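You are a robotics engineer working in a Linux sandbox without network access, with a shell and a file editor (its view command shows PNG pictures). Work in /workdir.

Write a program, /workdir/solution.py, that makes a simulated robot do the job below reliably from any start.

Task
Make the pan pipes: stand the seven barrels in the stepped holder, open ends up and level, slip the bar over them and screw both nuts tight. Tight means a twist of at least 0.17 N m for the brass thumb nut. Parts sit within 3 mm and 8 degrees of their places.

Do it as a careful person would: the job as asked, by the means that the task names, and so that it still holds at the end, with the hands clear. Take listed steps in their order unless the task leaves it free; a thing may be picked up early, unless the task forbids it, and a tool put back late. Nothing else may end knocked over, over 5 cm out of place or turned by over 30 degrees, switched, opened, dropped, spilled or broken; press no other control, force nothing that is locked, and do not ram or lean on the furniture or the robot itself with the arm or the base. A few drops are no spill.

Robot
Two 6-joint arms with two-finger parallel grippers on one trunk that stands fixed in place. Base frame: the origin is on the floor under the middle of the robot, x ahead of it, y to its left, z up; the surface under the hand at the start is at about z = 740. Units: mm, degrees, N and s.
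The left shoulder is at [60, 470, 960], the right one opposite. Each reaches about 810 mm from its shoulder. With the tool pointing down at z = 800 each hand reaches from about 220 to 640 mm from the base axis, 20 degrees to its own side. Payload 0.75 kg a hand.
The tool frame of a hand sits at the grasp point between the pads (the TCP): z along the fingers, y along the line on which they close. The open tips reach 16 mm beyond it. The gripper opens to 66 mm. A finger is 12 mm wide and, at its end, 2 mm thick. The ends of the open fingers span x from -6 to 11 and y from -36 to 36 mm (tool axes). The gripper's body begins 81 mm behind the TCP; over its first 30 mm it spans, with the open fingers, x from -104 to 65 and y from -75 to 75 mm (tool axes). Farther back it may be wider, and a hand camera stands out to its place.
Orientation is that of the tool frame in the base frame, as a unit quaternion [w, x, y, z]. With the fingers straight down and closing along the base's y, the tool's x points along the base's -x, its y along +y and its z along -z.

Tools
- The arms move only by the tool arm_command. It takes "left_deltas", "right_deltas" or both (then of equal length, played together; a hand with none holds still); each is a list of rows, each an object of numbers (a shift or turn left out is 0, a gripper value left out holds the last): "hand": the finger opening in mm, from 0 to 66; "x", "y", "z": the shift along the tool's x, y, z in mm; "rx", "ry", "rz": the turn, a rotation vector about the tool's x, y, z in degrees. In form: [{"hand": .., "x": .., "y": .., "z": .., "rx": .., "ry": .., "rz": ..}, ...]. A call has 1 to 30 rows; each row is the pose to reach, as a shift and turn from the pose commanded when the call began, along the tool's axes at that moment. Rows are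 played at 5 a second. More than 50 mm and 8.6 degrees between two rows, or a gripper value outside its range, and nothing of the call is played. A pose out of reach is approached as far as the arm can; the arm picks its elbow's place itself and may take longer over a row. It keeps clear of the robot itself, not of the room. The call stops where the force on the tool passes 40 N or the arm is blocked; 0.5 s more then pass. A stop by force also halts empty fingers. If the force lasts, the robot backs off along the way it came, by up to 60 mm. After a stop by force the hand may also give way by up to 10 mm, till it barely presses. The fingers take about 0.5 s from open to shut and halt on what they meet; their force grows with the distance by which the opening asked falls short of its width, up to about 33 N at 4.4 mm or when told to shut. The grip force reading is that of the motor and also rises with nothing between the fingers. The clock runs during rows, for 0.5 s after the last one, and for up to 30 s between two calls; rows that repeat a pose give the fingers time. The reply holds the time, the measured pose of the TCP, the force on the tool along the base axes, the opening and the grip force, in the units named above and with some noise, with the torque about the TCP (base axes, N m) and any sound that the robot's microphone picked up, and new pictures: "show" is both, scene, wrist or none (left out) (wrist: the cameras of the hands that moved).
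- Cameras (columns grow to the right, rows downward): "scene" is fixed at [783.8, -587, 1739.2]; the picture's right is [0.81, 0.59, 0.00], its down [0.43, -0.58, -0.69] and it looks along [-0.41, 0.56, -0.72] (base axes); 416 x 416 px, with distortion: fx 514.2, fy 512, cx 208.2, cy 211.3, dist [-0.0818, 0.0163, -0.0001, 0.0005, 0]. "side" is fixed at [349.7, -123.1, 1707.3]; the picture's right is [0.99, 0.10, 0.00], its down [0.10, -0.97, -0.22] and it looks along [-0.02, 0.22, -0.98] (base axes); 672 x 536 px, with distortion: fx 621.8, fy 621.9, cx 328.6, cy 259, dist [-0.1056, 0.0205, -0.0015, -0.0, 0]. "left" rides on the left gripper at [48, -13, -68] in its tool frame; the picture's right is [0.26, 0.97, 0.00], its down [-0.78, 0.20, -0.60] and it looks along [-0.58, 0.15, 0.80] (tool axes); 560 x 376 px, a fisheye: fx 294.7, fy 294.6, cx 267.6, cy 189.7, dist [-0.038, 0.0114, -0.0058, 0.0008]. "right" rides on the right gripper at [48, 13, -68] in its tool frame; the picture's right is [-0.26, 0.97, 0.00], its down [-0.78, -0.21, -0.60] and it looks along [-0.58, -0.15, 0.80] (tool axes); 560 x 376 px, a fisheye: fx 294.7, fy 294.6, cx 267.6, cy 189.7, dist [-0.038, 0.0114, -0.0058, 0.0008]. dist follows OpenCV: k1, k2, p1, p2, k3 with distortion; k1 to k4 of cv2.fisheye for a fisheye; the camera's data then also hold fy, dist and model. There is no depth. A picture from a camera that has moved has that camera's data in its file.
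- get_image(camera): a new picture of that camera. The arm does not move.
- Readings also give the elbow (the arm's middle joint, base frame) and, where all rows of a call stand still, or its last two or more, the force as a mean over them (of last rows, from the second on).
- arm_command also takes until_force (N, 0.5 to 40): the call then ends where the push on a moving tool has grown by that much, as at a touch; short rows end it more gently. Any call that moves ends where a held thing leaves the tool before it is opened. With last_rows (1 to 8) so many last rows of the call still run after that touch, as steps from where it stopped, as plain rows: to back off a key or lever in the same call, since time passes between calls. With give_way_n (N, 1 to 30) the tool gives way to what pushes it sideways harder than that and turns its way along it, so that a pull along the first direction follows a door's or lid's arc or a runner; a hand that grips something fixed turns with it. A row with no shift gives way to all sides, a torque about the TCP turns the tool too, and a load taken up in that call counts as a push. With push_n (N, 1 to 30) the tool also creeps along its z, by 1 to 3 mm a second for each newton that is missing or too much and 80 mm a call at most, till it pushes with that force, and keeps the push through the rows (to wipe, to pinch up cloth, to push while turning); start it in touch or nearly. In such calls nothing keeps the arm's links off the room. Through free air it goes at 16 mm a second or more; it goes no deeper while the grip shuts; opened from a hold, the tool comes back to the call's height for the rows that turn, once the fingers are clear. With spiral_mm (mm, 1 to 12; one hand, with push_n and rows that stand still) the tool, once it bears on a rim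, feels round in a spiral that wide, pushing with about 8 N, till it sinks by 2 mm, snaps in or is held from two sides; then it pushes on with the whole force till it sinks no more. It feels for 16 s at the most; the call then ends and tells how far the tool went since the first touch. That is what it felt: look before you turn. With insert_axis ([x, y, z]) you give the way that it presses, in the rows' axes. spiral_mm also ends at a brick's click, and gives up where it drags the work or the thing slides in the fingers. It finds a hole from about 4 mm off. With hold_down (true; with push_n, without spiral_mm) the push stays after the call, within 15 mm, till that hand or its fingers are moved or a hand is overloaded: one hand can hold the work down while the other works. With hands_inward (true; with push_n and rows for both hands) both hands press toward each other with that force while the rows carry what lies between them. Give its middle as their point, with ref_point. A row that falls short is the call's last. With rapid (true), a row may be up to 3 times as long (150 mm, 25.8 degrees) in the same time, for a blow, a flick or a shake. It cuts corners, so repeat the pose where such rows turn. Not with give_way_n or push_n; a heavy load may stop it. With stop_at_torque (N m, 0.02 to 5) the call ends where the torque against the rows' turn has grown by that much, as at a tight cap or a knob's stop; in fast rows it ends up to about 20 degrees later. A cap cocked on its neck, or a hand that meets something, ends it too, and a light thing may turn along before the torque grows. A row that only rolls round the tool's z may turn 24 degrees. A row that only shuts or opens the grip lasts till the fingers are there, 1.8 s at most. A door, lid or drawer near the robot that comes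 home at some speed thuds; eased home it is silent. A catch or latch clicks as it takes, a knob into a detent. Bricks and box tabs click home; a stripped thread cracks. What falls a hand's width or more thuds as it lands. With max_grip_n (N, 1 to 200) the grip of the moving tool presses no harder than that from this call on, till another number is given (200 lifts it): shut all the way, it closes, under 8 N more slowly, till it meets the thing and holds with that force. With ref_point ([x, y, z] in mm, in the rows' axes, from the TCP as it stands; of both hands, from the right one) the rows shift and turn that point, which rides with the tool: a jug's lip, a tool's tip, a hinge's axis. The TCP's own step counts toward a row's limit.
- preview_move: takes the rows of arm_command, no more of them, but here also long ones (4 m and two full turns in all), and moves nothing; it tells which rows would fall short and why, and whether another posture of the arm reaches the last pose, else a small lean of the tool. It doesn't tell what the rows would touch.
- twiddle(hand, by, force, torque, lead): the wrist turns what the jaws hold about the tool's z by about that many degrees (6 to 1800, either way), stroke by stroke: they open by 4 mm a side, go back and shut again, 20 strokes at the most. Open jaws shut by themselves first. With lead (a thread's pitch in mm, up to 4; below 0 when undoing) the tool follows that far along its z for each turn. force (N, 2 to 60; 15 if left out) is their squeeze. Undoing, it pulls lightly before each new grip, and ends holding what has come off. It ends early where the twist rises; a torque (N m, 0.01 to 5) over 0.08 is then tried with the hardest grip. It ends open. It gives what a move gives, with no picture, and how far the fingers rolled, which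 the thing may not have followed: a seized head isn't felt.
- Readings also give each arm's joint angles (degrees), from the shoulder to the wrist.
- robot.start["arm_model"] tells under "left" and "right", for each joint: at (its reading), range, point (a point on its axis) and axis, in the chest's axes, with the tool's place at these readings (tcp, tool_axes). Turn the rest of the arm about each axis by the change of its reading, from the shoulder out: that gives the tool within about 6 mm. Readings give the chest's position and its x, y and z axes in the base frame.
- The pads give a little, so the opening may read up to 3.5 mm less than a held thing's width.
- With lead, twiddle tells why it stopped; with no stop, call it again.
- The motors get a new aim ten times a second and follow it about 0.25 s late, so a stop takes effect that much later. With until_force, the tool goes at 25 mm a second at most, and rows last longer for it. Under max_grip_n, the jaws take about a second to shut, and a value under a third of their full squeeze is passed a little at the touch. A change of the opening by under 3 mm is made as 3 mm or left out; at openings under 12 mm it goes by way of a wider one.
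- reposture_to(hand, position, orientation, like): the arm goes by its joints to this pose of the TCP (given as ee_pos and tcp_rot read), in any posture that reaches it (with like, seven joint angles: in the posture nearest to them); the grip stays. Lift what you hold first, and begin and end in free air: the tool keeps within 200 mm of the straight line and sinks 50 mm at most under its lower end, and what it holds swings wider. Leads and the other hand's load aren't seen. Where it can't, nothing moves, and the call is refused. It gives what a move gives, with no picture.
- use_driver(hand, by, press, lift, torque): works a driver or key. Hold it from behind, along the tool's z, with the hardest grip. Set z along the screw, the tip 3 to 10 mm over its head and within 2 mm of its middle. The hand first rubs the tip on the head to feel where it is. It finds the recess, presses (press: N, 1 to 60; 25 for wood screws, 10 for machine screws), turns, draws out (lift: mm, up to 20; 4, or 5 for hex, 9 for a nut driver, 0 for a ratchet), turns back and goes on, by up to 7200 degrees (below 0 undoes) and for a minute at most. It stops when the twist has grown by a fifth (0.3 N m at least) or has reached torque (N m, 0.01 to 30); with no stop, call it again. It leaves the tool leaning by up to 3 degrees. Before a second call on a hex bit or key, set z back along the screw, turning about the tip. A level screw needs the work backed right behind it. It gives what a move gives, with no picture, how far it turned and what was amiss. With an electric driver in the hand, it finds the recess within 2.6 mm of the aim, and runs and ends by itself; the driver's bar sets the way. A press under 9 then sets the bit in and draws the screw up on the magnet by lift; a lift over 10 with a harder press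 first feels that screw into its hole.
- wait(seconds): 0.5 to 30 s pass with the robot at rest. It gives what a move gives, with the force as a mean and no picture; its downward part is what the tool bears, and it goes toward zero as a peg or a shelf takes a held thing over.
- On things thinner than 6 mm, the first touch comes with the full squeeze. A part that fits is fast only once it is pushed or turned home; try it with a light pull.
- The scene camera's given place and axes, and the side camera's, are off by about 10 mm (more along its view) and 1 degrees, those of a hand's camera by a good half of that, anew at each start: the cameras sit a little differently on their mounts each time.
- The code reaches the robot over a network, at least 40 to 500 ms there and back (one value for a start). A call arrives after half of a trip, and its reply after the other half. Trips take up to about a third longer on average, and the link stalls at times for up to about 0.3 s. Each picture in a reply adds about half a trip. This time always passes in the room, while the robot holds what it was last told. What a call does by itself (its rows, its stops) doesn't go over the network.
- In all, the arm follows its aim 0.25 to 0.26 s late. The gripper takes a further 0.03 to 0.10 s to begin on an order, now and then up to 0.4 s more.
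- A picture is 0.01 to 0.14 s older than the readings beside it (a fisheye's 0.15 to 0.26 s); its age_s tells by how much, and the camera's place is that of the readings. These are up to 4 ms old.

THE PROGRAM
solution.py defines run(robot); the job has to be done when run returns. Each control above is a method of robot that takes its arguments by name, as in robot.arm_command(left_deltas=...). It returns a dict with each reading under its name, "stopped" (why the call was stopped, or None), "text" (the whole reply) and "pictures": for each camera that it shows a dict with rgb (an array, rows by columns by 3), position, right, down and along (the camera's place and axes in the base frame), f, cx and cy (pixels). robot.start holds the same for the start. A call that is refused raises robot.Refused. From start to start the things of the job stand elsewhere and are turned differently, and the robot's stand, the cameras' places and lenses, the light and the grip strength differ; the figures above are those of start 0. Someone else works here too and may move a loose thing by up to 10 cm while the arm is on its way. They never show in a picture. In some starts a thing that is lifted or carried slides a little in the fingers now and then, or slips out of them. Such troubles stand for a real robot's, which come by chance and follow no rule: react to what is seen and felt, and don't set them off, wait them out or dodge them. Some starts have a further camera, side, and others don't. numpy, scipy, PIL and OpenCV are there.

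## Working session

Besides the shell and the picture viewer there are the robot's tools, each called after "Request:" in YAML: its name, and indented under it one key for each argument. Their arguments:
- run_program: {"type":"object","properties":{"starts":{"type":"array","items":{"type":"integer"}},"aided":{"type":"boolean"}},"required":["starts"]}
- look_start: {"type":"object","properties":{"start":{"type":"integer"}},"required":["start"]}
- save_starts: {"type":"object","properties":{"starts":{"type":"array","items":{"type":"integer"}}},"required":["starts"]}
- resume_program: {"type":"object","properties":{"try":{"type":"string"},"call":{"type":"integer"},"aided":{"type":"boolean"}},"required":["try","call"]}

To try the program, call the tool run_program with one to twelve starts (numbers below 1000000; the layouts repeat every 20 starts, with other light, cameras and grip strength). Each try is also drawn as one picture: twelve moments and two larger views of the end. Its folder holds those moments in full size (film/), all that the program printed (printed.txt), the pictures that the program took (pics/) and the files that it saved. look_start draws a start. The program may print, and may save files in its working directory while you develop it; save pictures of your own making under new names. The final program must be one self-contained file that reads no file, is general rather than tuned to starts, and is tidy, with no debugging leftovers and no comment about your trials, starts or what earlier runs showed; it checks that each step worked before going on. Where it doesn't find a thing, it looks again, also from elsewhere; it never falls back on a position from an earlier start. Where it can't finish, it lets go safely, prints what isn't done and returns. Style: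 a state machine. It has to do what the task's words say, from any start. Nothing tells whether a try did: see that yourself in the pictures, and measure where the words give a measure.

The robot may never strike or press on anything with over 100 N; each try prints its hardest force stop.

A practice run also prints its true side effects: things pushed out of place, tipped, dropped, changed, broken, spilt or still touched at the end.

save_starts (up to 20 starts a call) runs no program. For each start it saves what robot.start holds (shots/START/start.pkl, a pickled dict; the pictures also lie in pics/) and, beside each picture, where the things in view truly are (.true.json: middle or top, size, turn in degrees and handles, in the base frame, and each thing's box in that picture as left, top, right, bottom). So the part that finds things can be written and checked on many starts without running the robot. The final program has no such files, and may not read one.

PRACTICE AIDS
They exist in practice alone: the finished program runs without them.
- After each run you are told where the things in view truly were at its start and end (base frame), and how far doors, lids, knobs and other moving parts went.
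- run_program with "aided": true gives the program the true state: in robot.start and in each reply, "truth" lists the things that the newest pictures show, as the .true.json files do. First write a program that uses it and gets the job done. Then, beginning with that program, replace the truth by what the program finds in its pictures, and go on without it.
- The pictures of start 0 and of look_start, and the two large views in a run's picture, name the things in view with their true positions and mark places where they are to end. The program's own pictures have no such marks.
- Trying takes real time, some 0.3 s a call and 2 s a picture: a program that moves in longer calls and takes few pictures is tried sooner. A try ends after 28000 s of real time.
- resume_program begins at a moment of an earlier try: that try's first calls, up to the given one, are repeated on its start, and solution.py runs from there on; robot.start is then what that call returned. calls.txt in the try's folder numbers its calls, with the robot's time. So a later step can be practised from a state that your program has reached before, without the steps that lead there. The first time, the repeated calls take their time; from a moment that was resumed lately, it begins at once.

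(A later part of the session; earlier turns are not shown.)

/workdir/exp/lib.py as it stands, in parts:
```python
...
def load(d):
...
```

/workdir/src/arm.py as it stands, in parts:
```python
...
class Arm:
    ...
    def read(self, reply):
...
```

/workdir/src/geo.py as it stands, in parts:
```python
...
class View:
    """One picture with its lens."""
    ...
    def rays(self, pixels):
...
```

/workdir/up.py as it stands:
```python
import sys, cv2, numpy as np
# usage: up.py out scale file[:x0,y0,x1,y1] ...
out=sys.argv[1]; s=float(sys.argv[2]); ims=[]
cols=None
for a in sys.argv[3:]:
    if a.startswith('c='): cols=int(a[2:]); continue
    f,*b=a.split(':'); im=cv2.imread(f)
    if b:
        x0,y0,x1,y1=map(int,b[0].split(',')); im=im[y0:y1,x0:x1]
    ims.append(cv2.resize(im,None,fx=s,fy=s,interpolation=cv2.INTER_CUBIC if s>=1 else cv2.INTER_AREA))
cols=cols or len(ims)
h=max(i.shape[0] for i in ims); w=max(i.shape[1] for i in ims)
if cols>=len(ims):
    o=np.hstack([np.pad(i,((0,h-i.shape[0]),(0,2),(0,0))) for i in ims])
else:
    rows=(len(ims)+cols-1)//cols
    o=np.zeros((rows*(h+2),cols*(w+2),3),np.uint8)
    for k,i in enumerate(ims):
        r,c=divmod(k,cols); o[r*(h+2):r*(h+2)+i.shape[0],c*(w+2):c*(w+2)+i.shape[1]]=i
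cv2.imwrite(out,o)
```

```bash
cd /workdir; cat src/job.py; cat exp/dev.py
```

```text
# ---------------------------------------------------------------- moving about and looking

class Crew:
    """Both arms. One works while the other waits beside its shoulder."""

    def __init__(self, robot):
        self.robot, self.world = robot, World()
        self.arms = [Arm(robot, self.world, side) for side in ('left', 'right')]
        self.arm, self.name = None, None
        self.confirmed, self.seated = set(), set()

    @property
    def part(self):
        return self.world.parts[self.name]

    @property
    def piece(self):
        return PIECES[self.name]

    def holding(self):
        return self.name is not None and self.part.arm is not None

    def seat(self, name=None):
        return self.world.pose_of('holder') @ PIECES[name or self.name].seat

    def scenery(self):
        return [(part.pose, part.solids) for name, part in self.world.parts.items()
                if part.known and not part.arm and name != self.name]

    def raised(self, tool):
        """This pose, lifted till the hand and its load clear everything."""
        lowest = apply(tool, hand_outline(self.arm.width)[0])[:, 2].min()
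        if self.holding():
            lowest = min(lowest, self.piece.bottom(tool @ self.part.pose))
        return shifted(z=max(SAFE_Z - lowest, 0)) @ tool

    def rise(self):
        arm, tool = self.arm, self.arm.tool()
        if self.raised(tool)[2, 3] > tool[2, 3] + 4:
            path = list(itertools.takewhile(arm.allows, map(arm.joints, line(tool, self.raised(tool), 10))))
            if path:
                arm.play(path)

    def swing(self, tool, **options):
        self.rise()
        arm, path = self.arm, []
        for q in arm.sweep(arm.joints(tool)):
            higher = arm.joints(self.raised(arm.tool(q)))
            path.append(higher if arm.allows(higher) else q)
        arm.play(path, **options)

    def park(self):
        if self.arm:
            self.swing(inv(self.world.site.pose) @ hand_pose(self.arm.chain.shoulder + (300, 0, 100), 0))
        self.arm = None

    def travel(self, arm, tool, hand=None):
        """Go over everything to a pose and look from there."""
        if arm is not self.arm:
            self.park()
            self.arm = arm
        above = self.raised(tool)
        if above[2, 3] < tool[2, 3] + 1:
            self.swing(above, hand=hand, hold=2, look=True)
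        else:
            self.swing(above, hand=hand)
            arm.slide(tool, 6, hold=2, look=True)

    def observe(self, rounds=3):
        """Learn from the working hand's newest picture. Seated barrels go with the holder."""
        tied = self.seated & set(BARRELS)
        loose = [name for name, part in self.world.parts.items() if part.known and name not in tied]
        self.confirmed = self.world.observe(self.arm, self.arm.view, ['fingers'] + loose, rounds)
        for name in tied:
            self.world.parts[name].pose = self.seat(name)

    def go_and_see(self, target, avoid=(), arms=None, floor=SAFE_Z, hand=50):
        """Take a picture of a point. Returns the direction of the view, or None if no hand can show it."""
        arm, tool = viewpoint(Terrain(self.world), arms or self.arms, target, self.scenery(), avoid, floor)
        if arm:
            self.travel(arm, tool, hand)
            return unit(target - arm.camera()[:3, 3])

    def sight(self):
        names, parts, _ = self.world.scene(self.arm)
        others = [part for name, part in zip(names, parts) if name != self.name]
        return Sight(self.arm.view, self.arm.camera(), others, self.piece)

    def recheck(self, moves, pivot):
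        """Fit the part at work to its colour in the newest picture. Returns its best pose, the gain, and the match."""
        pose = self.world.pose_of(self.name)
        patch = self.sight().patch(apply(pose, self.piece.middle))
        before = patch.score(pose)[0]
        pose = climb(lambda trial: patch.score(trial)[0], pose, pivot, moves, 4)[1]
        evidence, cover, _ = patch.score(pose)
        return pose, (evidence - before) / (cover + 1e-6), evidence / (cover + 1e-6)

    def lose(self, why):
        self.world.put(self.part, self.world.pose_of(self.name), spread(0, 0))
        self.part.known = False
        self.seated.discard(self.name)
        raise Trouble(why)

    def close_on_it(self):
        self.arm.still(3, hand=0)
        if abs(self.arm.width + 1 - self.piece.width) > 3:
            self.lose('the fingers missed it')

    def check_grip(self):
        if self.arm.width < self.piece.width - 5:
            self.lose('it slipped out')

    def check_load(self):
        """Learn from the newest picture with a part in the hand, where it may have slid."""
        arm, part, before = self.arm, self.part, self.part.pose
        self.check_grip()
        self.observe()
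        axes = arm.tool()[:3, :3].T
        moves = np.array([[*axes[0], 0, 0, 0], [*axes[2], 0, 0, 0], [0, 0, 0, *axes[1] / self.piece.radius]])
        pose, gain, match = self.recheck(moves, apply(inv(part.pose), PAD))
        if gain > .07 and match > .4:
            self.world.put(part, inv(arm.tool()) @ pose, spread((1.5, .2, 1.5), (.5, 3, .5)), arm, shifted(*PAD))
            self.observe(4)
        change = part.pose @ inv(before)
        if np.linalg.norm(apply(change, PAD) - PAD) > 4 or np.linalg.norm(rotvec(change[:3, :3])) > 6 * DEG:
            raise Trouble('it slid in the fingers')

    def check_place(self):
        """Learn from the newest picture, which has to show the part at work about where it is thought to rest."""
        self.observe()
        pose, gain, match = self.recheck(np.diag([1, 1, 1, 0, 0, 1 / self.piece.radius])[[0, 1, 5]], self.piece.middle)
        if self.name not in self.confirmed and match < .45:
            self.lose('it is not where it should be')
        if self.name not in self.confirmed or (gain > .15 and match > .45):
            self.world.put(self.part, pose, spread((1.5, 1.5, .5), 1))
            self.observe()

    def check_seat(self):
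        """The newest picture has to show the part at work in its seat."""
        self.observe()
        pose, gain, match = self.recheck(np.eye(6)[[2]], self.piece.middle)
        if self.name not in self.confirmed and match < .4:
            self.lose('it is not in its seat')
        if pose[2, 3] > self.seat()[2, 3] + 5 and gain > .1:
            self.lose('it stands too high')

    def settle(self):
        """Note the part at work as seated."""
        self.seated.add(self.name)
        if self.name not in NUTS:
            self.world.put(self.part, self.seat(), spread((.5, .5, .05), (.05, .05, .3)))

    def examine(self, spot):
        """Look at a spot from three sides and work out how the part at work rests there. False if it is not there."""
        directions, sights, eyes, points = [], [], [self.arm.camera()[:3, 3]], [spot]
        for _ in range(3):
            directions.append(self.go_and_see(spot, directions))
            if directions[-1] is None:
                return False
            self.observe()
            sights.append(self.sight())
            eye = sights[-1].camera[:3, 3]
            near = [point for point in sights[-1].spots() if angle_between(point - eye, spot - eye) < .2]
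            if near:
                eyes.append(eye)
                points.append(min(near, key=lambda point: angle_between(point - eye, spot - eye)))
                spot = meeting_point(eyes, points)
        berths = [self.seat()] + [home[0] for home in self.piece.homes]
        pose, match = resting_pose(sights, spot, Terrain(self.world), berths)
        if match > .45:
            self.world.put(self.part, pose, spread(1, 1))
            way = pose[:3, 3] - self.seat()[:3, 3]
            if np.hypot(*way[:2]) < 3 and -8 < way[2] < 3 and tilt_of(pose) < 8 * DEG:
                self.settle()
        return self.part.known


# ---------------------------------------------------------------- the job

TIGHT = .17
PATIENCE = 14
OFFSETS = [(0, 0, 0), (0, 0, 0)] + [(1.3 * math.cos(a), 1.3 * math.sin(a), 0) for a in np.radians([0, 180, 90, 270])]


class Job(Crew):
    """The state machine: each state is a method that returns the next one."""

    def __init__(self, robot):
        super().__init__(robot)
        self.troubles, self.picks, self.misses, self.strokes = (collections.Counter() for _ in range(4))
        self.tight, self.inspections = set(), 0
        self.berth = self.way = self.tilt = self.azimuths = None

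    def run(self):
        state = self.survey
        while state:
            try:
                state = state()
            except (Trouble, self.robot.Refused) as trouble:
                print(f'{self.name or "the kit"}: {trouble}')
                self.troubles[self.name] += 1
                if state == self.give_up:
                    break
                state = self.recover if self.troubles[self.name] < PATIENCE else self.give_up
        left = [name for name in PIECES if not self.done(name)]
        print('Not done: ' + ', '.join(left) if left else 'The pan pipes are made.')

    def done(self, name):
        return name in self.seated and (name not in NUTS or name in self.tight)

    def survey(self):
        """Find the board, and learn how each arm and its camera truly stand."""
        world, shifts, turns = self.world, np.arange(-12, 12.1, 1.5), np.arange(-8, 8.1) * DEG
        for arm in self.arms:
            self.arm = arm
            world.snap(arm, arm.view, ['fingers'], grid(shifts, shifts, np.arange(-21, 22, 3), [0], [0], [0]))
            world.observe(arm, arm.view, ['fingers'], 4)
            self.park()
        guesses = board_guesses(View(self.robot.get_image(camera='scene')['pictures']['scene']))
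        if not guesses:
            raise Trouble('the board is not in sight')
        guesses.sort(key=lambda pose: -pose[0, 0])
        world.put(world.site, guesses[0], spread((30, 30, 8), (.2, .2, 3)))
        for arm in reversed(self.arms):
            toward = 70 * unit(apply(inv(world.site.pose), arm.chain.shoulder) * (0, 1, 0)) + 20 * UP
            sights = [self.go_and_see(toward, arms=[arm], floor=230, hand=30)]
            world.snap(arm, arm.view, ['board', 'holder', 'bar'], grid([0], [0], [0], turns, turns, turns[::2]))
            self.observe(6)
            for hand in (10, 40):
                sights.append(self.go_and_see(1.5 * toward, sights, [arm], SAFE_Z + 20, hand))
                self.observe(4)
            if not {'board', 'holder'} <= self.confirmed:
                raise Trouble('the board is not where it seemed')
        return self.choose

    def choose(self):
        for self.name in PIECES:
            if not self.part.known:
                return self.search
            if self.name not in self.seated:
                return self.pick
            if not self.done(self.name):
                return self.reach_nut
        self.name = None
        return self.inspect

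    def search(self):
        """Look over the table for the part, beginning where it was last."""
        last = apply(self.part.pose, self.piece.middle)
        ground = grid(range(-400, 401, 40), range(-560, 561, 40), [0]) + 20 * (self.troubles[self.name] % 2)
        ground[:, 2] = Terrain(self.world).under(ground) + 5
        places = apply(self.world.site.pose, ground)
        near = np.min([np.linalg.norm(places - arm.chain.shoulder, axis=1) for arm in self.arms], 0) < 760
        ground = ground[near & (places[:, 0] > 220)]
        unseen, tried = ground[np.argsort(np.linalg.norm(ground - last, axis=1))], []
        while len(unseen):
            target, unseen = unseen[0], unseen[1:]
            if self.go_and_see(target, floor=SAFE_Z + 30, hand=66) is None:
                continue
            self.observe()
            sight = self.sight()
            unseen = unseen[~sight.shows(unseen)]
            for spot in sorted(sight.spots(), key=lambda spot: np.linalg.norm(spot - last)):
                if np.linalg.norm(ground - spot, axis=1).min() < 50 and all(np.linalg.norm(spot - t) > 25 for t in tried):
                    tried.append(spot)
                    if self.examine(spot):
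                        return self.choose
        raise Trouble('it is nowhere to be seen')

    def pick(self):
        world, part, piece = self.world, self.part, self.piece
        self.picks[self.name] += 1
        if self.picks[self.name] > PATIENCE:
            return self.give_up
        start = along_axis(part.pose[:3, 2], part.pose[:3, 3]) if piece.symmetric and tilt_of(part.pose) > .1 else part.pose
        arm, grip, _, _ = route(Terrain(world, self.name), self.arms, piece, self.seat(), start)
        grip = inv(part.pose) @ start @ grip
        above = apply(part.pose, piece.corners)[:, 2].max() + 15 - apply(part.pose @ grip, PAD)[2]
        self.travel(arm, shifted(z=above) @ part.pose @ grip, piece.opening)
        self.check_place()
        arm.slide(shifted(z=above - 8) @ part.pose @ grip, 2)
        if not arm.descend(PAD, apply(part.pose @ grip, PAD), 1.5):
            raise Trouble('the fingers did not get round it')
        self.close_on_it()
        world.put(part, piece.pinched(inv(arm.tool()) @ part.pose), spread((.6, .15, .6), (.3, 1.5, .3)), arm, shifted(*PAD))
        self.tight.discard(self.name)
        arm.slide(shifted(z=25) @ arm.tool(), 3)
        return self.carry

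    def target(self):
        return self.seat() if self.berth.final else self.berth.pose

    def over_target(self, up):
        """The tool pose that holds the part this high over the place where it is to end."""
        drop = self.way[2, 3] if self.berth.lead_in else 0
        return shifted(z=up - drop) @ self.target() @ self.way @ inv(self.part.pose)

    def carry(self, onward=True):
        self.check_grip()
        _, _, self.berth, self.way = route(Terrain(self.world, give=1.5), self.arms, self.piece, self.seat(),
                                           self.part.pose, self.arm, onward)
        self.travel(self.arm, self.over_target(self.berth.lead_in + 30))
        self.check_load()
        self.arm.slide(self.over_target(self.berth.lead_in + 20), 2)
        return self.insert if self.berth.lead_in else self.lay

    def lay(self):
        self.arm.descend(PAD, apply(self.over_target(-1), PAD))
        self.let_go(self.target())
        self.part.known = False
        return self.choose

    def insert(self):
        """Line the part up just over the rim, then lower it. The soft arm stays behind where it catches."""
        arm, part, drop = self.arm, self.part, self.way[2, 3]
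        offset = OFFSETS[self.misses[self.name] % len(OFFSETS)]

        def lower(up, tolerance=np.inf):
            return arm.descend(part.pose[:3, 3], self.target()[:3, 3] + offset + up * UP, tolerance)

        lower(self.berth.lead_in + 3, 1)
        arm.look()
        self.check_load()
        if not lower(self.berth.lead_in + 3, .8):
            raise Trouble('it would not line up')
        lower(drop - 1.5)
        arm.look()
        self.check_load()
        gap = self.world.pose_of(self.name)[:3, 3] - self.target()[:3, 3]
        if np.hypot(*gap[:2]) > 3 or gap[2] > drop + 3 or tilt_of(self.world.pose_of(self.name)) > 6 * DEG:
            self.misses[self.name] += 1
            raise Trouble('it did not go in')
        self.let_go(self.target())
        if self.berth.final:
            self.check_seat()
            self.settle()
        return self.choose

    def let_go(self, pose):
        self.arm.still(3, hand=self.piece.parted)
        self.world.put(self.part, pose, spread((.4, .4, 1), .5))
        self.arm.slide(shifted(z=35) @ self.arm.tool(), 4, hold=1, look=True)

    def on_stud(self, up):
        """The place of the nut at work when it is this high over the bar."""
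        return apply(self.world.pose_of('holder'), (0, NUTS[self.name], POST_TOP + BAR_THICK + up))

    def nut_height(self):
        return np.clip(self.part.pose[2, 3] - self.on_stud(0)[2], 0, 6)

    def reach_nut(self):
        terrain = Terrain(self.world, self.name)
        arm, self.tilt, self.azimuths = longest_stroke(terrain, self.arms, self.piece, self.on_stud(0))
        self.travel(arm, turning_pose(self.on_stud(self.nut_height() + 26), self.azimuths[0], self.tilt), self.piece.parted)
        return self.stroke

    def stroke(self, last=False):
        """Turn the nut as far as the wrist can or till the twist rises. The last stroke goes on till the pads slip."""
        arm = self.arm
        self.strokes[self.name] += 1
        if self.strokes[self.name] > 80:
            return self.give_up
        self.world.put(self.part, frame(None, self.on_stud(self.nut_height())), spread((.2, .2, 1), .2))
        self.check_seat()
        height, azimuths = self.nut_height(), self.azimuths[:21] if last else self.azimuths

        def pose(azimuth, up=0):
            return turning_pose(self.on_stud(height + up), azimuth, self.tilt)

        arm.slide(pose(azimuths[0], 14), 3)
        if not arm.descend(PAD, apply(pose(azimuths[0]), PAD), 1.2):
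            raise Trouble('the fingers did not get round it')
        self.close_on_it()
        start, firm = arm.tool(), False
        try:
            arm.follow([pose(azimuth) for azimuth in azimuths[:0:-2][::-1]], **{} if last else {'stop_at_torque': TIGHT})
        except Stopped as stop:
            firm = 'torque' in str(stop)
            if not firm:
                raise
        angle = (math.atan2(start[1, 1], start[0, 1]) - math.atan2(*arm.tool()[1::-1, 1]) + .1) % (2 * math.pi) - .1
        tight = last and arm.torque > .7 * TIGHT
        self.part.pose = frame(None, self.on_stud(height - angle / (2 * math.pi)))
        arm.still(3, hand=self.piece.parted)
        arm.slide(shifted(z=26) @ arm.tool(), 4)
        if tight:
            self.tight.add(self.name)
            return self.choose
        back = [azimuth for azimuth in azimuths[::2] if azimuth >= azimuths[0] - max(angle, 0)]
        arm.follow([pose(azimuth, 26) for azimuth in back[::-1]], hold=2, look=True)
        return self.tighten if firm and self.nut_height() < 2.5 else self.stroke

    def tighten(self):
        return self.stroke(last=True)

    def inspect(self):
        """Look the finished pipes over from two sides."""
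        directions, seen = [], set()
        for _ in range(2):
            self.name = None
            top = apply(self.world.pose_of('holder'), (0, 0, STUD_TOP))
            directions.append(self.go_and_see(top, directions, floor=SAFE_Z + 30))
            self.observe()
            for self.name in PIECES:
                if self.name in self.confirmed or self.recheck(np.eye(6)[[2]], self.piece.middle)[2] > .4:
                    seen.add(self.name)
        self.name, self.inspections = None, self.inspections + 1
        for name in set(PIECES) - seen:
            self.world.parts[name].known = False
            self.seated.discard(name)
        return self.leave if seen >= set(PIECES) or self.inspections > 1 else self.choose

    def recover(self):
        if self.name is None:
            return self.survey
        if self.holding():
            return self.carry
        if self.arm:
            self.arm.still(2, hand=max(self.arm.width, self.piece.parted))
        return self.choose

    def give_up(self):
        if self.holding():
            self.carry(onward=False)()
        return self.leave

    def leave(self):
        self.park()


def run(robot):
    Job(robot).run()


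import pickle, time, sys, os, traceback
np.set_printoptions(suppress=True,precision=1,linewidth=220)
class Rec:
    """records calls"""
    def __init__(s,robot): s._r=robot; s.start=robot.start; s.Refused=robot.Refused; s.log=[('start',{},robot.start)]; s.base=0; s.t=robot.start['time_s']
    def n(s): return s.base+len(s.log)-1
    def __getattr__(s,name):
        if name.startswith('_'): raise AttributeError(name)
        f=getattr(s._r,name)
        def g(**k):
            o=f(**k); s.log.append((name,k,o)); s.t=o.get('time_s',s.t)
            if 'reach' in o.get('text','') : print('   !reach', s.n(),[l[:200] for l in o['text'].split('\n') if 'reach' in l])
            if o.get('stopped'): print('   !stopped', s.n(), o['stopped'][:120])
            for key in o:
                if 'sound' in key or 'heard' in key or 'micro' in key: print('   !sound',s.n(),key,o[key])
            return o
        return g
def overlay(world,arm,view,wanted,name,s=2):
    names,E,_=world.edges(arm,view,wanted)
    im=cv2.resize(np.clip((view.rgb[...,::-1]/255)**.8*270,0,255).astype(np.uint8),None,fx=s,fy=s,interpolation=cv2.INTER_CUBIC)
    if len(E.point):
        off,ok=E.search(view,np.full(len(E.point),4.))
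        for p,n,o,k in zip(E.pixel,E.normal,off,ok):
            a=tuple(((p+.5)*s-.5).round().astype(int))
            cv2.circle(im,a,1,(0,255,0) if k and abs(o)<.8 else (0,0,255),-1)
    cv2.imwrite(name,im,[cv2.IMWRITE_JPEG_QUALITY,80])
def P(T): return f'{T[:3,3]} z{T[:3,2]*57.3}'
def TH(T): return f'th{math.acos(np.clip(-T[2,2],-1,1))/DEG*(-1 if T[2,0]>0 else 1):.0f} az{math.atan2(-T[0,1],T[1,1])/DEG:.0f}'
_fit=World.fit
def fit(s,arm,view,wanted,rounds=3):
    m=_fit(s,arm,view,wanted,rounds); s.marks=m; s.allmarks={**getattr(s,'allmarks',{}),**m}; return m
World.fit=fit
SNAP=[]; STATES=[]; JOB=[]
def truth_of(job,name):
    tr=job.robot.log[-1][2].get('truth') or []
    b=[t for t in (job.robot.start.get('truth') or [])+tr if 'board' in t['name']]
    if not b or name is None: return ''
    b=np.array(b[-1]['centre'],float); b[2]=740; key='nut' if 'nut' in name else 'brown bar' if name=='bar' else name+' felt'
    c=apply(job.world.pose_of(name),PIECES[name].middle); ts=[t for t in tr if key in t['name']]
    if not ts: return ''
    t=min(ts,key=lambda t:np.linalg.norm(np.array(t['centre'])-b-c)); return f"| est-true {c-(np.array(t['centre'])-b)} tilt {tilt_of(job.world.pose_of(name))/DEG:.0f}/{t['tilt']}"
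_obs=World.observe
def observe(s,arm,view,wanted,rounds=3):
    a=arm.tool(); s.allmarks={}; b=pickle.dumps((s,arm)); r=_obs(s,arm,view,wanted,rounds); n=arm.robot.n(); d=difference(a,arm.tool()); job=JOB[0]; ref={k for k,(c,v) in s.allmarks.items() if c>=12 and k not in r}
    SNAP.append(dict(n=n,side=arm.side,name=job.name,wanted=list(wanted),before=b,after=pickle.dumps((s,arm))))
    print(f'  look {n} {arm.side[0]} {TH(arm.tool())} d',d[:3],np.degrees(d[3:]),' '.join(f'{k}:{c}/{v:.2f}' for k,(c,v) in sorted(s.allmarks.items()) if k in('board','holder','fingers',job.name) or v<.7),'REFUTED '+str(ref) if ref else '',truth_of(job,job.name) if job.name and job.part.known else '')
    overlay(s,arm,view,wanted,f'o{n:04d}_{arm.side}.jpg'); return r
World.observe=observe
_re=Crew.recheck
def recheck(s,moves,pivot):
    a=s.world.pose_of(s.name); p,g,m=_re(s,moves,pivot); print(f'      recheck {s.name} gain {g:.3f} match {m:.2f} d',apply(p,pivot)-apply(a,pivot),f'{np.linalg.norm(difference(a,p)[3:])/DEG:.1f}deg', ('hand '+str(apply(inv(s.part.pose),PAD))+' %.1f'%(math.atan2(s.part.pose[0,2],-s.part.pose[2,2])/DEG)) if s.part.arm else P(s.part.pose)); return p,g,m
Crew.recheck=recheck
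_rp=resting_pose
def resting_pose(*a):
    t=time.time(); p,m=_rp(*a); print(f'      resting {time.time()-t:.1f}s spot',a[1],'pose',P(p),f'match {m:.2f}'); return p,m
_ease=Arm.ease; TR=[]
def ease(s,point,shift,urge):
    _ease(s,point,shift,urge); TR.append((apply(s.tool(),point),s.robot.log[-1][2][s.side+'_force'][2]))
Arm.ease=ease
_desc=Arm.descend
def descend(s,point,goal,tol=np.inf):
    TR.clear(); g=apply(s.tool(),point)-goal; ok=_desc(s,point,goal,tol)
    print('      descend',s.robot.n(),'ok' if ok else 'FAIL','(%.1f %.1f %.0f)'%tuple(g),' '.join('(%.1f %.1f %.0f|%.0f)'%(*(p-goal),f) for p,f in TR)); return ok
Arm.descend=descend
_still=Arm.still
def still(s,rows=1,**k):
    t=s.torque; _still(s,rows,**k)
    if JOB and JOB[0].name in NUTS and JOB[0].name in JOB[0].seated and k.get('hand'): print(f'      stroke end torque {t:.2f} height {JOB[0].nut_height():.1f}',TH(s.tool()))
Arm.still=still
def wrap(name):
    f=getattr(Job,name)
    def g(s,*a,**k):
        print(f'== {name} {s.name} call {s.robot.n()} t {s.robot.t:.0f} real {time.time()-T0:.0f}'); STATES.append(dict(n=s.robot.n(),state=name,job=pickle.dumps(s))); return f(s,*a,**k)
    g.__name__=name; setattr(Job,name,g)
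for _n in 'survey choose search pick carry lay insert reach_nut stroke inspect recover give_up leave'.split():
    if _n!='choose': wrap(_n)
Arm.__getstate__=lambda s:{k:v for k,v in vars(s).items() if k not in('robot','view')}
Job.__getstate__=lambda s:{k:v for k,v in vars(s).items() if k!='robot'}
Node.__getstate__=lambda s:{k:v for k,v in vars(s).items() if k!='solids'}
for _c in [v for v in list(globals().values()) if isinstance(v,type) and v.__module__==__name__]:
    _c.__module__='__main__'; setattr(sys.modules['__main__'],_c.__name__,_c)
def revive(w):
    for n,p in w.parts.items(): p.solids=PIECES[n].solids if n in PIECES else globals()[n+'_solids']()
T0=time.time()
RESUME=None
def run(robot):
    robot=Rec(robot)
    try:
        if RESUME:
            st=[s for s in pickle.load(open(f'/workdir/runs/{RESUME[0]}/states.pkl','rb')) if s['n']==RESUME[1]][-1]
            job=pickle.loads(st['job']); job.robot=robot; robot.base=RESUME[1]; open('base.txt','w').write(str(RESUME[1])); revive(job.world)
            for a in job.arms:
                a.robot=robot
                if a.side in robot.start['pictures']: a.view=View(robot.start['pictures'][a.side])
            JOB.append(job); first=[getattr(job,st['state'])]; survey=job.survey
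            job.survey=lambda: first.pop() if first else survey()
            Job.__getstate__=lambda s:{k:v for k,v in vars(s).items() if k not in('robot','survey')}
        else:
            job=Job(robot); JOB.append(job)
        job.run(); print('END t',robot.t,'calls',robot.n(),'troubles',dict(job.troubles),'real %.0f'%(time.time()-T0))
    except Exception: print(traceback.format_exc())
    finally:
        pickle.dump(robot.log,open('log.pkl','wb')); pickle.dump(SNAP,open('snaps.pkl','wb')); pickle.dump(STATES,open('states.pkl','wb'))
```

View /workdir/shots/4/pics/000_scene.png

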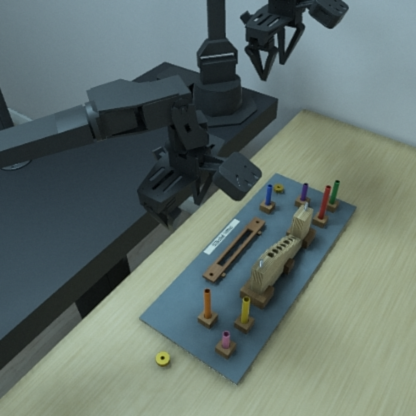

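```bash
cd /workdir; ls runs | tail -30; ls shots/4 shots/4/pics; python3 -c "
import json
d=json.load(open('shots/4/pics/000_scene.true.json'))
for t in d if isinstance(d,list) else d.get('things',d): print({k:v for k,v in t.items() if k!='box'})
"; cat tmp/sum.sh; ls exp
```

```text
005_start2
005_start8
006_start1
007_start1
008_start3
009_start3
010_start3
011_start5
012_start5
013_start5
014_start5
015_start5
016_start5
017_start5
018_start0
018_start11
018_start17
019_start3
020_start3
021_start3
022_start3
022_start5
023_start3
023_start5
024_start3
024_start5
025_start0
025_start2
025_start3
025_start4
shots/4:
pics
start.pkl

shots/4/pics:
000_left.json
000_left.png
000_left.true.json
000_right.json
000_right.png
000_right.true.json
000_scene.json
000_scene.png
000_scene.true.json
000_side.json
000_side.png
000_side.true.json
{'name': 'red felt pen barrel', 'centre': [458.0, 305.0, 806.0], 'size': [12.0, 12.0, 110.0], 'yaw': -90.0, 'tilt': 0, 'foot_top_z': [751.0, 861.0]}
{'name': 'orange felt pen barrel', 'centre': [398.0, -45.0, 800.0], 'size': [12.0, 12.0, 98.0], 'yaw': -90.0, 'tilt': 0, 'foot_top_z': [751.0, 849.0]}
{'name': 'yellow felt pen barrel', 'centre': [458.0, -15.0, 794.0], 'size': [12.0, 12.0, 87.0], 'yaw': -90.0, 'tilt': 0, 'foot_top_z': [751.0, 838.0]}
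{'name': 'green felt pen barrel', 'centre': [458.0, 365.0, 792.0], 'size': [12.0, 12.0, 82.0], 'yaw': -90.0, 'tilt': 0, 'foot_top_z': [751.0, 833.0]}
{'name': 'blue felt pen barrel', 'centre': [338.0, 275.0, 788.0], 'size': [12.0, 12.0, 73.0], 'yaw': -90.0, 'tilt': 0, 'foot_top_z': [751.0, 824.0]}
{'name': 'purple felt pen barrel', 'centre': [398.0, 335.0, 784.0], 'size': [12.0, 12.0, 65.0], 'yaw': -90.0, 'tilt': 0, 'foot_top_z': [751.0, 816.0]}
{'name': 'pink felt pen barrel', 'centre': [458.0, -75.0, 780.0], 'size': [12.0, 12.0, 58.0], 'yaw': -90.0, 'tilt': 0, 'foot_top_z': [751.0, 809.0]}
{'name': 'slotted brown bar', 'centre': [348.0, 125.0, 763.0], 'size': [200.0, 28.0, 8.0], 'yaw': -90.0, 'tilt': 0, 'foot_top_z': [759.0, 767.0]}
{'name': 'brass thumb nut', 'centre': [328.0, 345.0, 758.0], 'size': [24.0, 24.0, 14.0], 'yaw': 90.0, 'tilt': 0, 'foot_top_z': [751.0, 765.0]}
{'name': 'brass thumb nut', 'centre': [378.0, -152.0, 747.0], 'size': [24.0, 24.0, 14.0], 'yaw': -64.0, 'tilt': 0, 'foot_top_z': [740.0, 754.0]}
{'name': 'stepped pipe holder', 'centre': [443.0, 145.0, 806.0], 'size': [200.0, 26.0, 111.0], 'yaw': -90.0, 'tilt': 0, 'foot_top_z': [751.0, 862.0]}
{'name': 'pan pipes kit board', 'centre': [398.0, 145.0, 758.0], 'size': [520.0, 220.0, 36.0], 'yaw': -90.0, 'tilt': 0, 'foot_top_z': [740.0, 776.0]}
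#!/bin/bash
# short trace
for r in "$@"; do echo "#### $r"; grep -v '^  look\|^      \|^== \(recover\|carry\|insert\|stroke\|pick\|search\|reach\)' runs/$r/printed.txt | cut -c1-150 | uniq -c | sed 's/^ *//' ; done
a1.py
a2.py
a3.py
a4.py
a5.py
a6.py
ba0.py
ba1.pkl
ba1.py
balib.py
base.py
bf.py
bf2.py
dev.py
e1.py
e2.py
e3.py
e4.py
e5.py
e6.py
e7.py
f1.py
f2.py
f4.py
f5.py
g0.py
k0.py
k1.py
lib.py
model.py
mounts.pkl
replay.py
setup.py
t1.py
t2.py
t3.py
t4.py
t5.py
t6.py
tb.py
views.pkl
views2.pkl
```

```bash
cd /workdir; cat exp/lib.py; python3 up.py v/a.png 2 shots/4/pics/000_scene.png shots/3/pics/000_scene.png shots/2/pics/000_scene.png shots/13/pics/000_scene.png c=2; grep -n "stopped" runs/025_start*/printed.txt | cut -c1-200 | head -40
```

```text
import sys,pickle,os
for f in ('geo','kin','track','kit','world','arm','blob','plan'): exec(open(f'/workdir/src/{f}.py').read())
np.set_printoptions(suppress=True,precision=2,linewidth=200)
import __main__
def load(d):
    L=pickle.load(open(d+'/log.pkl','rb')); S=pickle.load(open(d+'/snaps.pkl','rb'))
    off=0
    if os.path.exists(d+'/base.txt'): off=int(open(d+'/base.txt').read())
    for s in S:
        n=s['n']-off
        while s['side'] not in L[n][2]['pictures']: n-=1
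        s['view']=View(L[n][2]['pictures'][s['side']])
    return L,S
def P(T): return f'{T[:3,3]} z{T[:3,2]*57.3}'
exec(open('/workdir/exp/dev.py').read().split('def overlay')[1].split('_fit=')[0].join(['def overlay','']))
def fresh(b):
    w,a=pickle.loads(b)
    for n,p in w.parts.items():
        p.solids=barrel_solids(n) if n in BARRELS else nut_solids() if 'nut' in n else globals()[n+'_solids']()
    return w,a
_fit=World.fit
def fit(s,*a,**k):
    s.marks=_fit(s,*a,**k); return s.marks
World.fit=fit
def marks(w): return ' '.join(f'{k}:{c}/{v:.2f}' for k,(c,v) in sorted(w.marks.items()))
runs/025_start0/printed.txt:258:   !stopped 405 stopped in row 6 (left hand): the torque grew by the amount asked; the commanded pose is now the measured one
runs/025_start0/printed.txt:264:   !stopped 412 stopped in row 11 (left hand): the held thing left the tool; the commanded pose is now the measured one
runs/025_start0/printed.txt:265:left nut: stopped in row 11 (left hand): the held thing left the tool; the commanded pose is now the measured one
runs/025_start0/printed.txt:281:   !stopped 434 stopped in row 3 (left hand): the torque grew by the amount asked; the commanded pose is now the measured one
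runs/025_start0/printed.txt:442:   !stopped 708 stopped in row 6 (left hand): the torque grew by the amount asked; the commanded pose is now the measured one
runs/025_start2/printed.txt:210:   !stopped 343 stopped in row 11 (left hand): the held thing left the tool; the commanded pose is now the measured one
runs/025_start2/printed.txt:211:left nut: stopped in row 11 (left hand): the held thing left the tool; the commanded pose is now the measured one
runs/025_start2/printed.txt:227:   !stopped 363 stopped in row 19 (left hand): the held thing left the tool; the commanded pose is now the measured one
runs/025_start2/printed.txt:228:left nut: stopped in row 19 (left hand): the held thing left the tool; the commanded pose is now the measured one
runs/025_start2/printed.txt:236:   !stopped 374 stopped in row 4 (left hand): the torque grew by the amount asked; the commanded pose is now the measured one
runs/025_start2/printed.txt:247:   !stopped 391 stopped in row 17 (left hand): the torque grew by the amount asked; the commanded pose is now the measured one
runs/025_start2/printed.txt:258:   !stopped 407 stopped in row 5 (left hand): the torque grew by the amount asked; the commanded pose is now the measured one
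runs/025_start2/printed.txt:264:   !stopped 415 stopped in row 11 (left hand): the held thing left the tool; the commanded pose is now the measured one
runs/025_start2/printed.txt:265:left nut: stopped in row 11 (left hand): the held thing left the tool; the commanded pose is now the measured one
runs/025_start2/printed.txt:273:   !stopped 427 stopped in row 22 (left hand): the held thing left the tool; the commanded pose is now the measured one
runs/025_start2/printed.txt:274:left nut: stopped in row 22 (left hand): the held thing left the tool; the commanded pose is now the measured one
runs/025_start2/printed.txt:290:   !stopped 447 stopped in row 14 (left hand): the held thing left the tool; the commanded pose is now the measured one
runs/025_start2/printed.txt:291:left nut: stopped in row 14 (left hand): the held thing left the tool; the commanded pose is now the measured one
runs/025_start2/printed.txt:307:   !stopped 471 stopped in row 14 (left hand): the torque grew by the amount asked; the commanded pose is now the measured one
runs/025_start2/printed.txt:505:   !stopped 808 stopped in row 10 (left hand): the arm was blocked (hand on something outside); the commanded pose is now the measured o
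runs/025_start2/printed.txt:506:right nut: stopped in row 10 (left hand): the arm was blocked (hand on something outside); the commanded pose is now the measured one
runs/025_start2/printed.txt:532:   !stopped 846 stopped in row 4 (right hand): the torque grew by the amount asked; the commanded pose is now the measured one
runs/025_start2/printed.txt:693:   !stopped 1064 stopped in row 7 (left hand): the arm was blocked; the commanded pose is now the measured one
runs/025_start2/printed.txt:694:green: stopped in row 7 (left hand): the arm was blocked; the commanded pose is now the measured one
runs/025_start2/printed.txt:787:   !stopped 1201 stopped in row 9 (left hand): the force on the tool passed its limit at 40 N (the readings are from after the stop); the
runs/025_start2/printed.txt:788:green: stopped in row 9 (left hand): the force on the tool passed its limit at 40 N (the readings are from after the stop); the commanded pose is now the measured one
runs/025_start3/printed.txt:182:   !stopped 284 stopped in row 5 (right hand): the held thing left the tool; the commanded pose is now the measured one
runs/025_start3/printed.txt:183:left nut: stopped in row 5 (right hand): the held thing left the tool; the commanded pose is now the measured one
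runs/025_start3/printed.txt:246:   !stopped 390 stopped in row 20 (left hand): the held thing left the tool; the commanded pose is now the measured one
runs/025_start3/printed.txt:247:left nut: stopped in row 20 (left hand): the held thing left the tool; the commanded pose is now the measured one
runs/025_start3/printed.txt:255:   !stopped 400 stopped in row 3 (left hand): the torque grew by the amount asked; the commanded pose is now the measured one
runs/025_start3/printed.txt:261:   !stopped 409 stopped in row 14 (left hand): the torque grew by the amount asked; the commanded pose is now the measured one
runs/025_start3/printed.txt:267:   !stopped 418 stopped in row 3 (left hand): the torque grew by the amount asked; the commanded pose is now the measured one
runs/025_start3/printed.txt:273:   !stopped 426 stopped in row 4 (left hand): the torque grew by the amount asked; the commanded pose is now the measured one
runs/025_start3/printed.txt:279:   !stopped 434 stopped in row 3 (left hand): the torque grew by the amount asked; the commanded pose is now the measured one
runs/025_start3/printed.txt:293:   !stopped 452 stopped in row 3 (left hand): the torque grew by the amount asked; the commanded pose is now the measured one
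runs/025_start4/printed.txt:242:   !stopped 407 stopped in row 19 (left hand): the held thing left the tool; the commanded pose is now the measured one
runs/025_start4/printed.txt:243:left nut: stopped in row 19 (left hand): the held thing left the tool; the commanded pose is now the measured one
runs/025_start4/printed.txt:267:   !stopped 438 stopped in row 14 (left hand): the held thing left the tool; the commanded pose is now the measured one
runs/025_start4/printed.txt:268:left nut: stopped in row 14 (left hand): the held thing left the tool; the commanded pose is now the measured one
```

View /workdir/v/a.png

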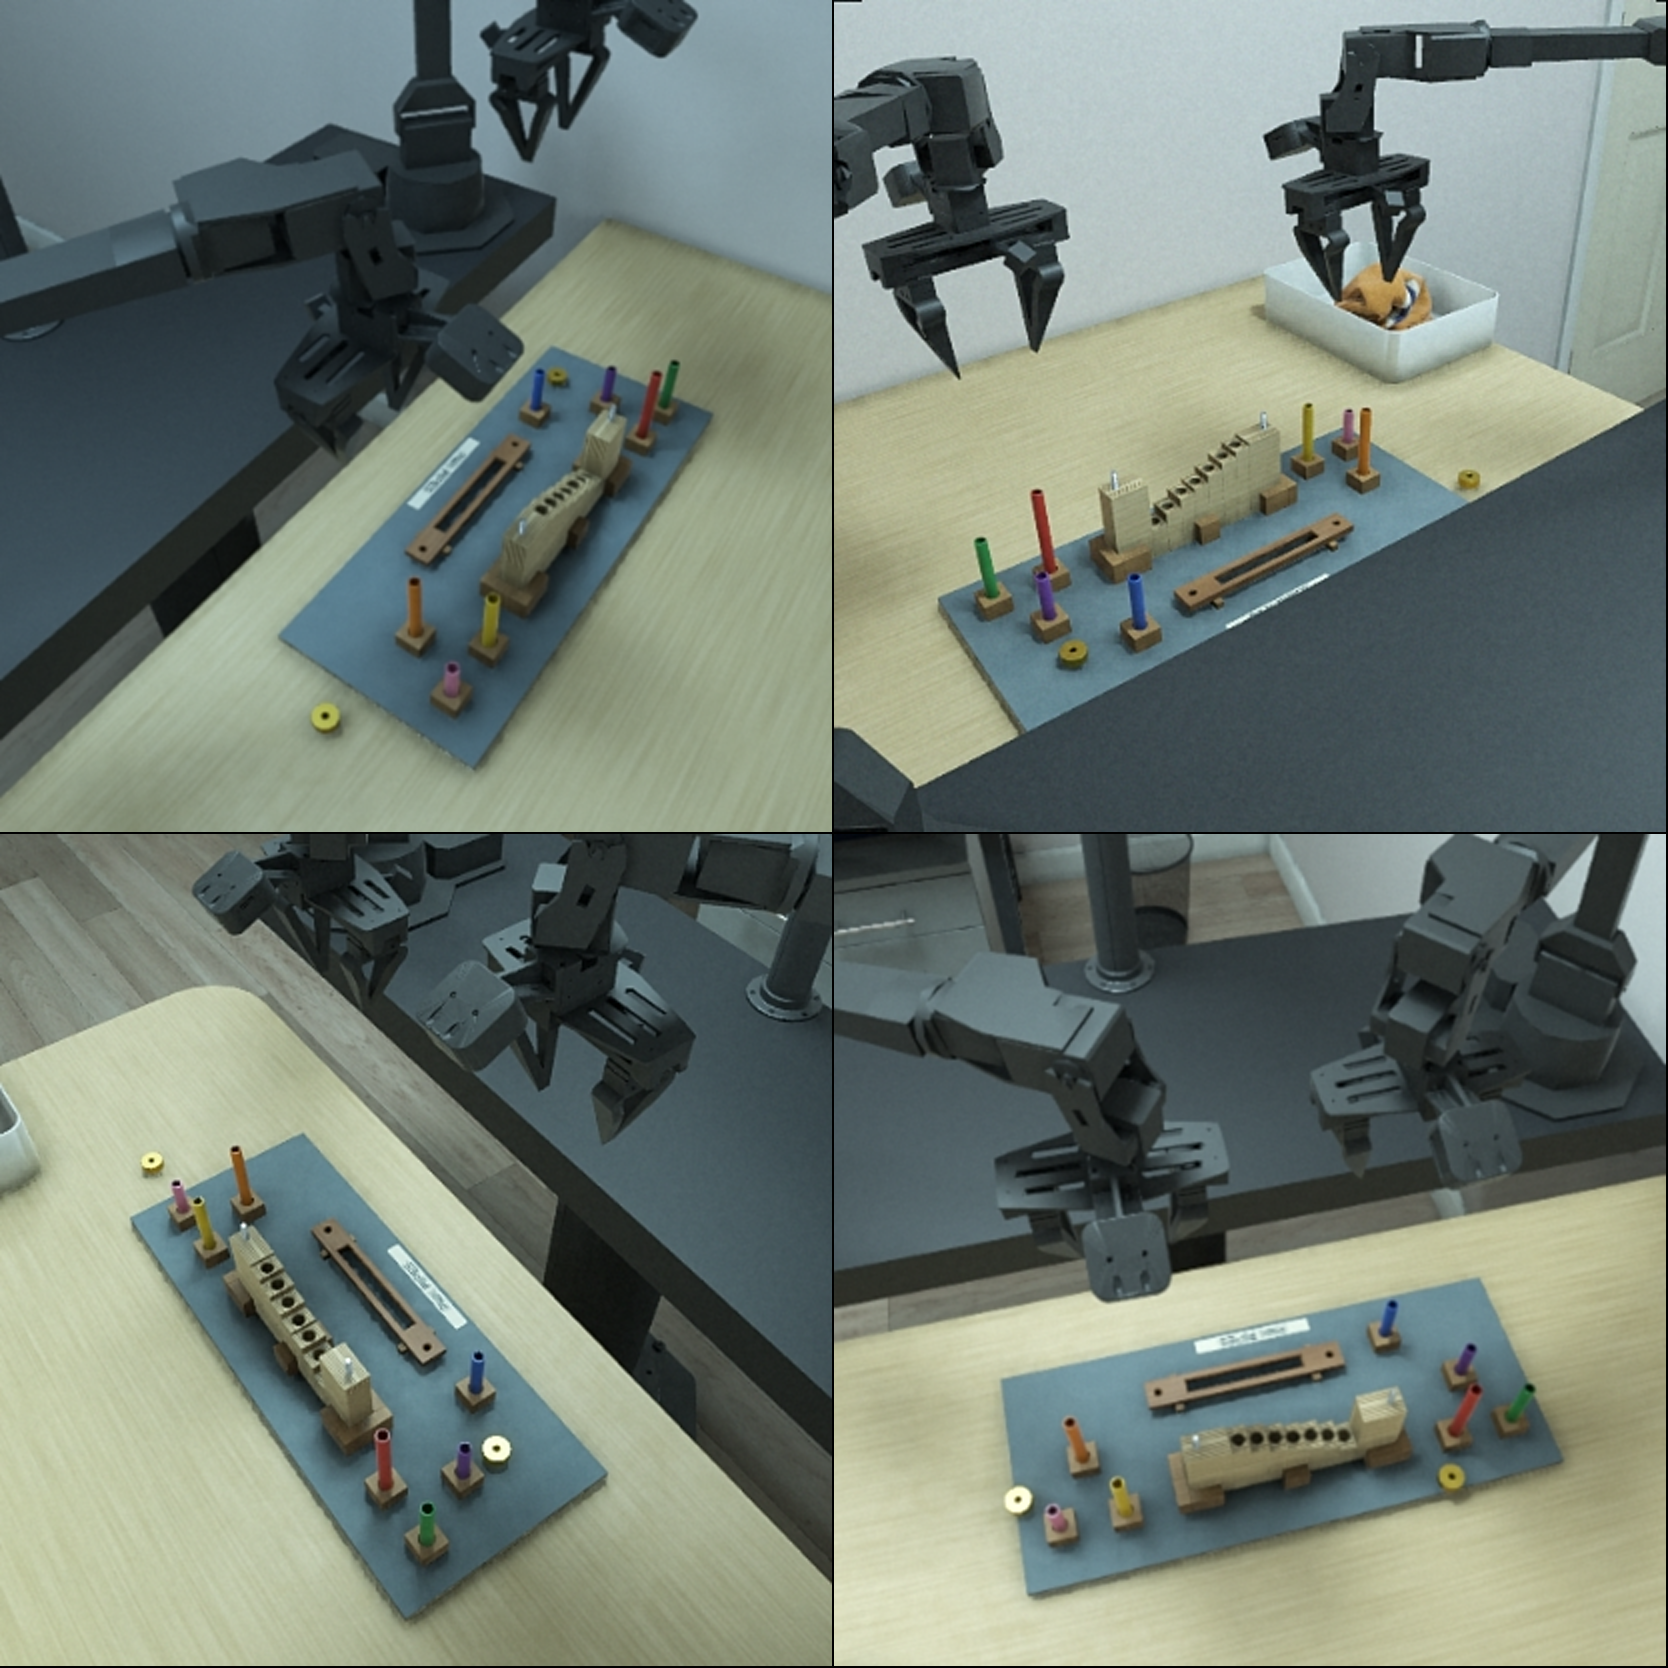

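```bash
cd /workdir; cat > tmp/w1.py <<'E'
exec(open('/workdir/exp/lib.py').read())
def ground(s,px,z=740,cam='scene'):
    st=pickle.load(open(f'/workdir/shots/{s}/start.pkl','rb')); v=View(st['pictures'][cam])
    r=v.rays(np.array(px,float))@v.given[:3,:3].T; o=v.given[:3,3]
    return o+r*((z-o[2])/r[:,2])[:,None]
B={4:(398,145),3:(348,45),2:(448,45),13:(398,45)}
def show(s,label,px,z=740):
    print(s,label,(ground(s,np.array(px)/2,z)[:,:2]-B[s]).round().tolist())
show(4,'board',[(551,347),(712,413),(474,769),(281,637)],751)
show(4,'table',[(606,221),(830,292),(0,795)])
show(4,'slab',[(555,199)],845)
show(3,'board',[(938-834,605)],751)
show(3,'table',[(834-834,403),(1264-834,277),(1636-834,408)])
show(3,'tub',[(1395-834,374),(1494-834,343),(1266-834,312)])
show(2,'board',[(133,1222-834),(305,1135-834),(605,1476-834),(415,1620-834)],751)
show(2,'table',[(0,1063-834),(180,990-834),(265,1000-834),(830,1582-834)])
show(2,'tub',[(35,1170-834)])
E
python3 tmp/w1.py; python3 - <<'E'
import pickle,numpy as np
for r,ns in (('025_start2',(808,1064,1201)),):
    L=pickle.load(open(f'/workdir/runs/{r}/log.pkl','rb'))
    for n in ns: print(r,n,L[n][2]['left_ee_pos'],L[n][2]['left_tcp_rot'],L[n][2]['left_elbow'],L[n][2]['left_force'])
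E
```

```text
4 board [[-99.0, 238.0], [113.0, 248.0], [120.0, -267.0], [-93.0, -270.0]]
4 table [[-186.0, 560.0], [153.0, 590.0], [-185.0, -521.0]]
4 slab [[-203.0, 408.0]]
3 board [[92.0, 237.0]]
3 table [[589.0, 201.0], [608.0, -549.0], [-69.0, -659.0]]
3 tub [[197.0, -468.0], [182.0, -663.0], [482.0, -456.0]]
2 board [[105.0, -256.0], [-113.0, -266.0], [-117.0, 247.0], [90.0, 256.0]]
2 table [[138.0, -612.0], [-118.0, -617.0], [-202.0, -530.0], [-214.0, 426.0]]
2 tub [[165.0, -403.0]]
025_start2 808 [446.9, 555.7, 945.4] [-0.165, -0.203, 0.963, -0.06] [226.1, 515.9, 1212.0] [-6.2, -1.8, -0.8]
025_start2 1064 [371.8, 561.7, 924.4] [-0.212, -0.118, 0.97, -0.031] [190.9, 507.8, 1234.1] [-1.8, -0.3, -0.2]
025_start2 1201 [444.2, 569.4, 939.9] [0.065, -0.028, 0.997, -0.019] [151.9, 496.8, 1251.1] [6.4, 1.6, -1.3]
```

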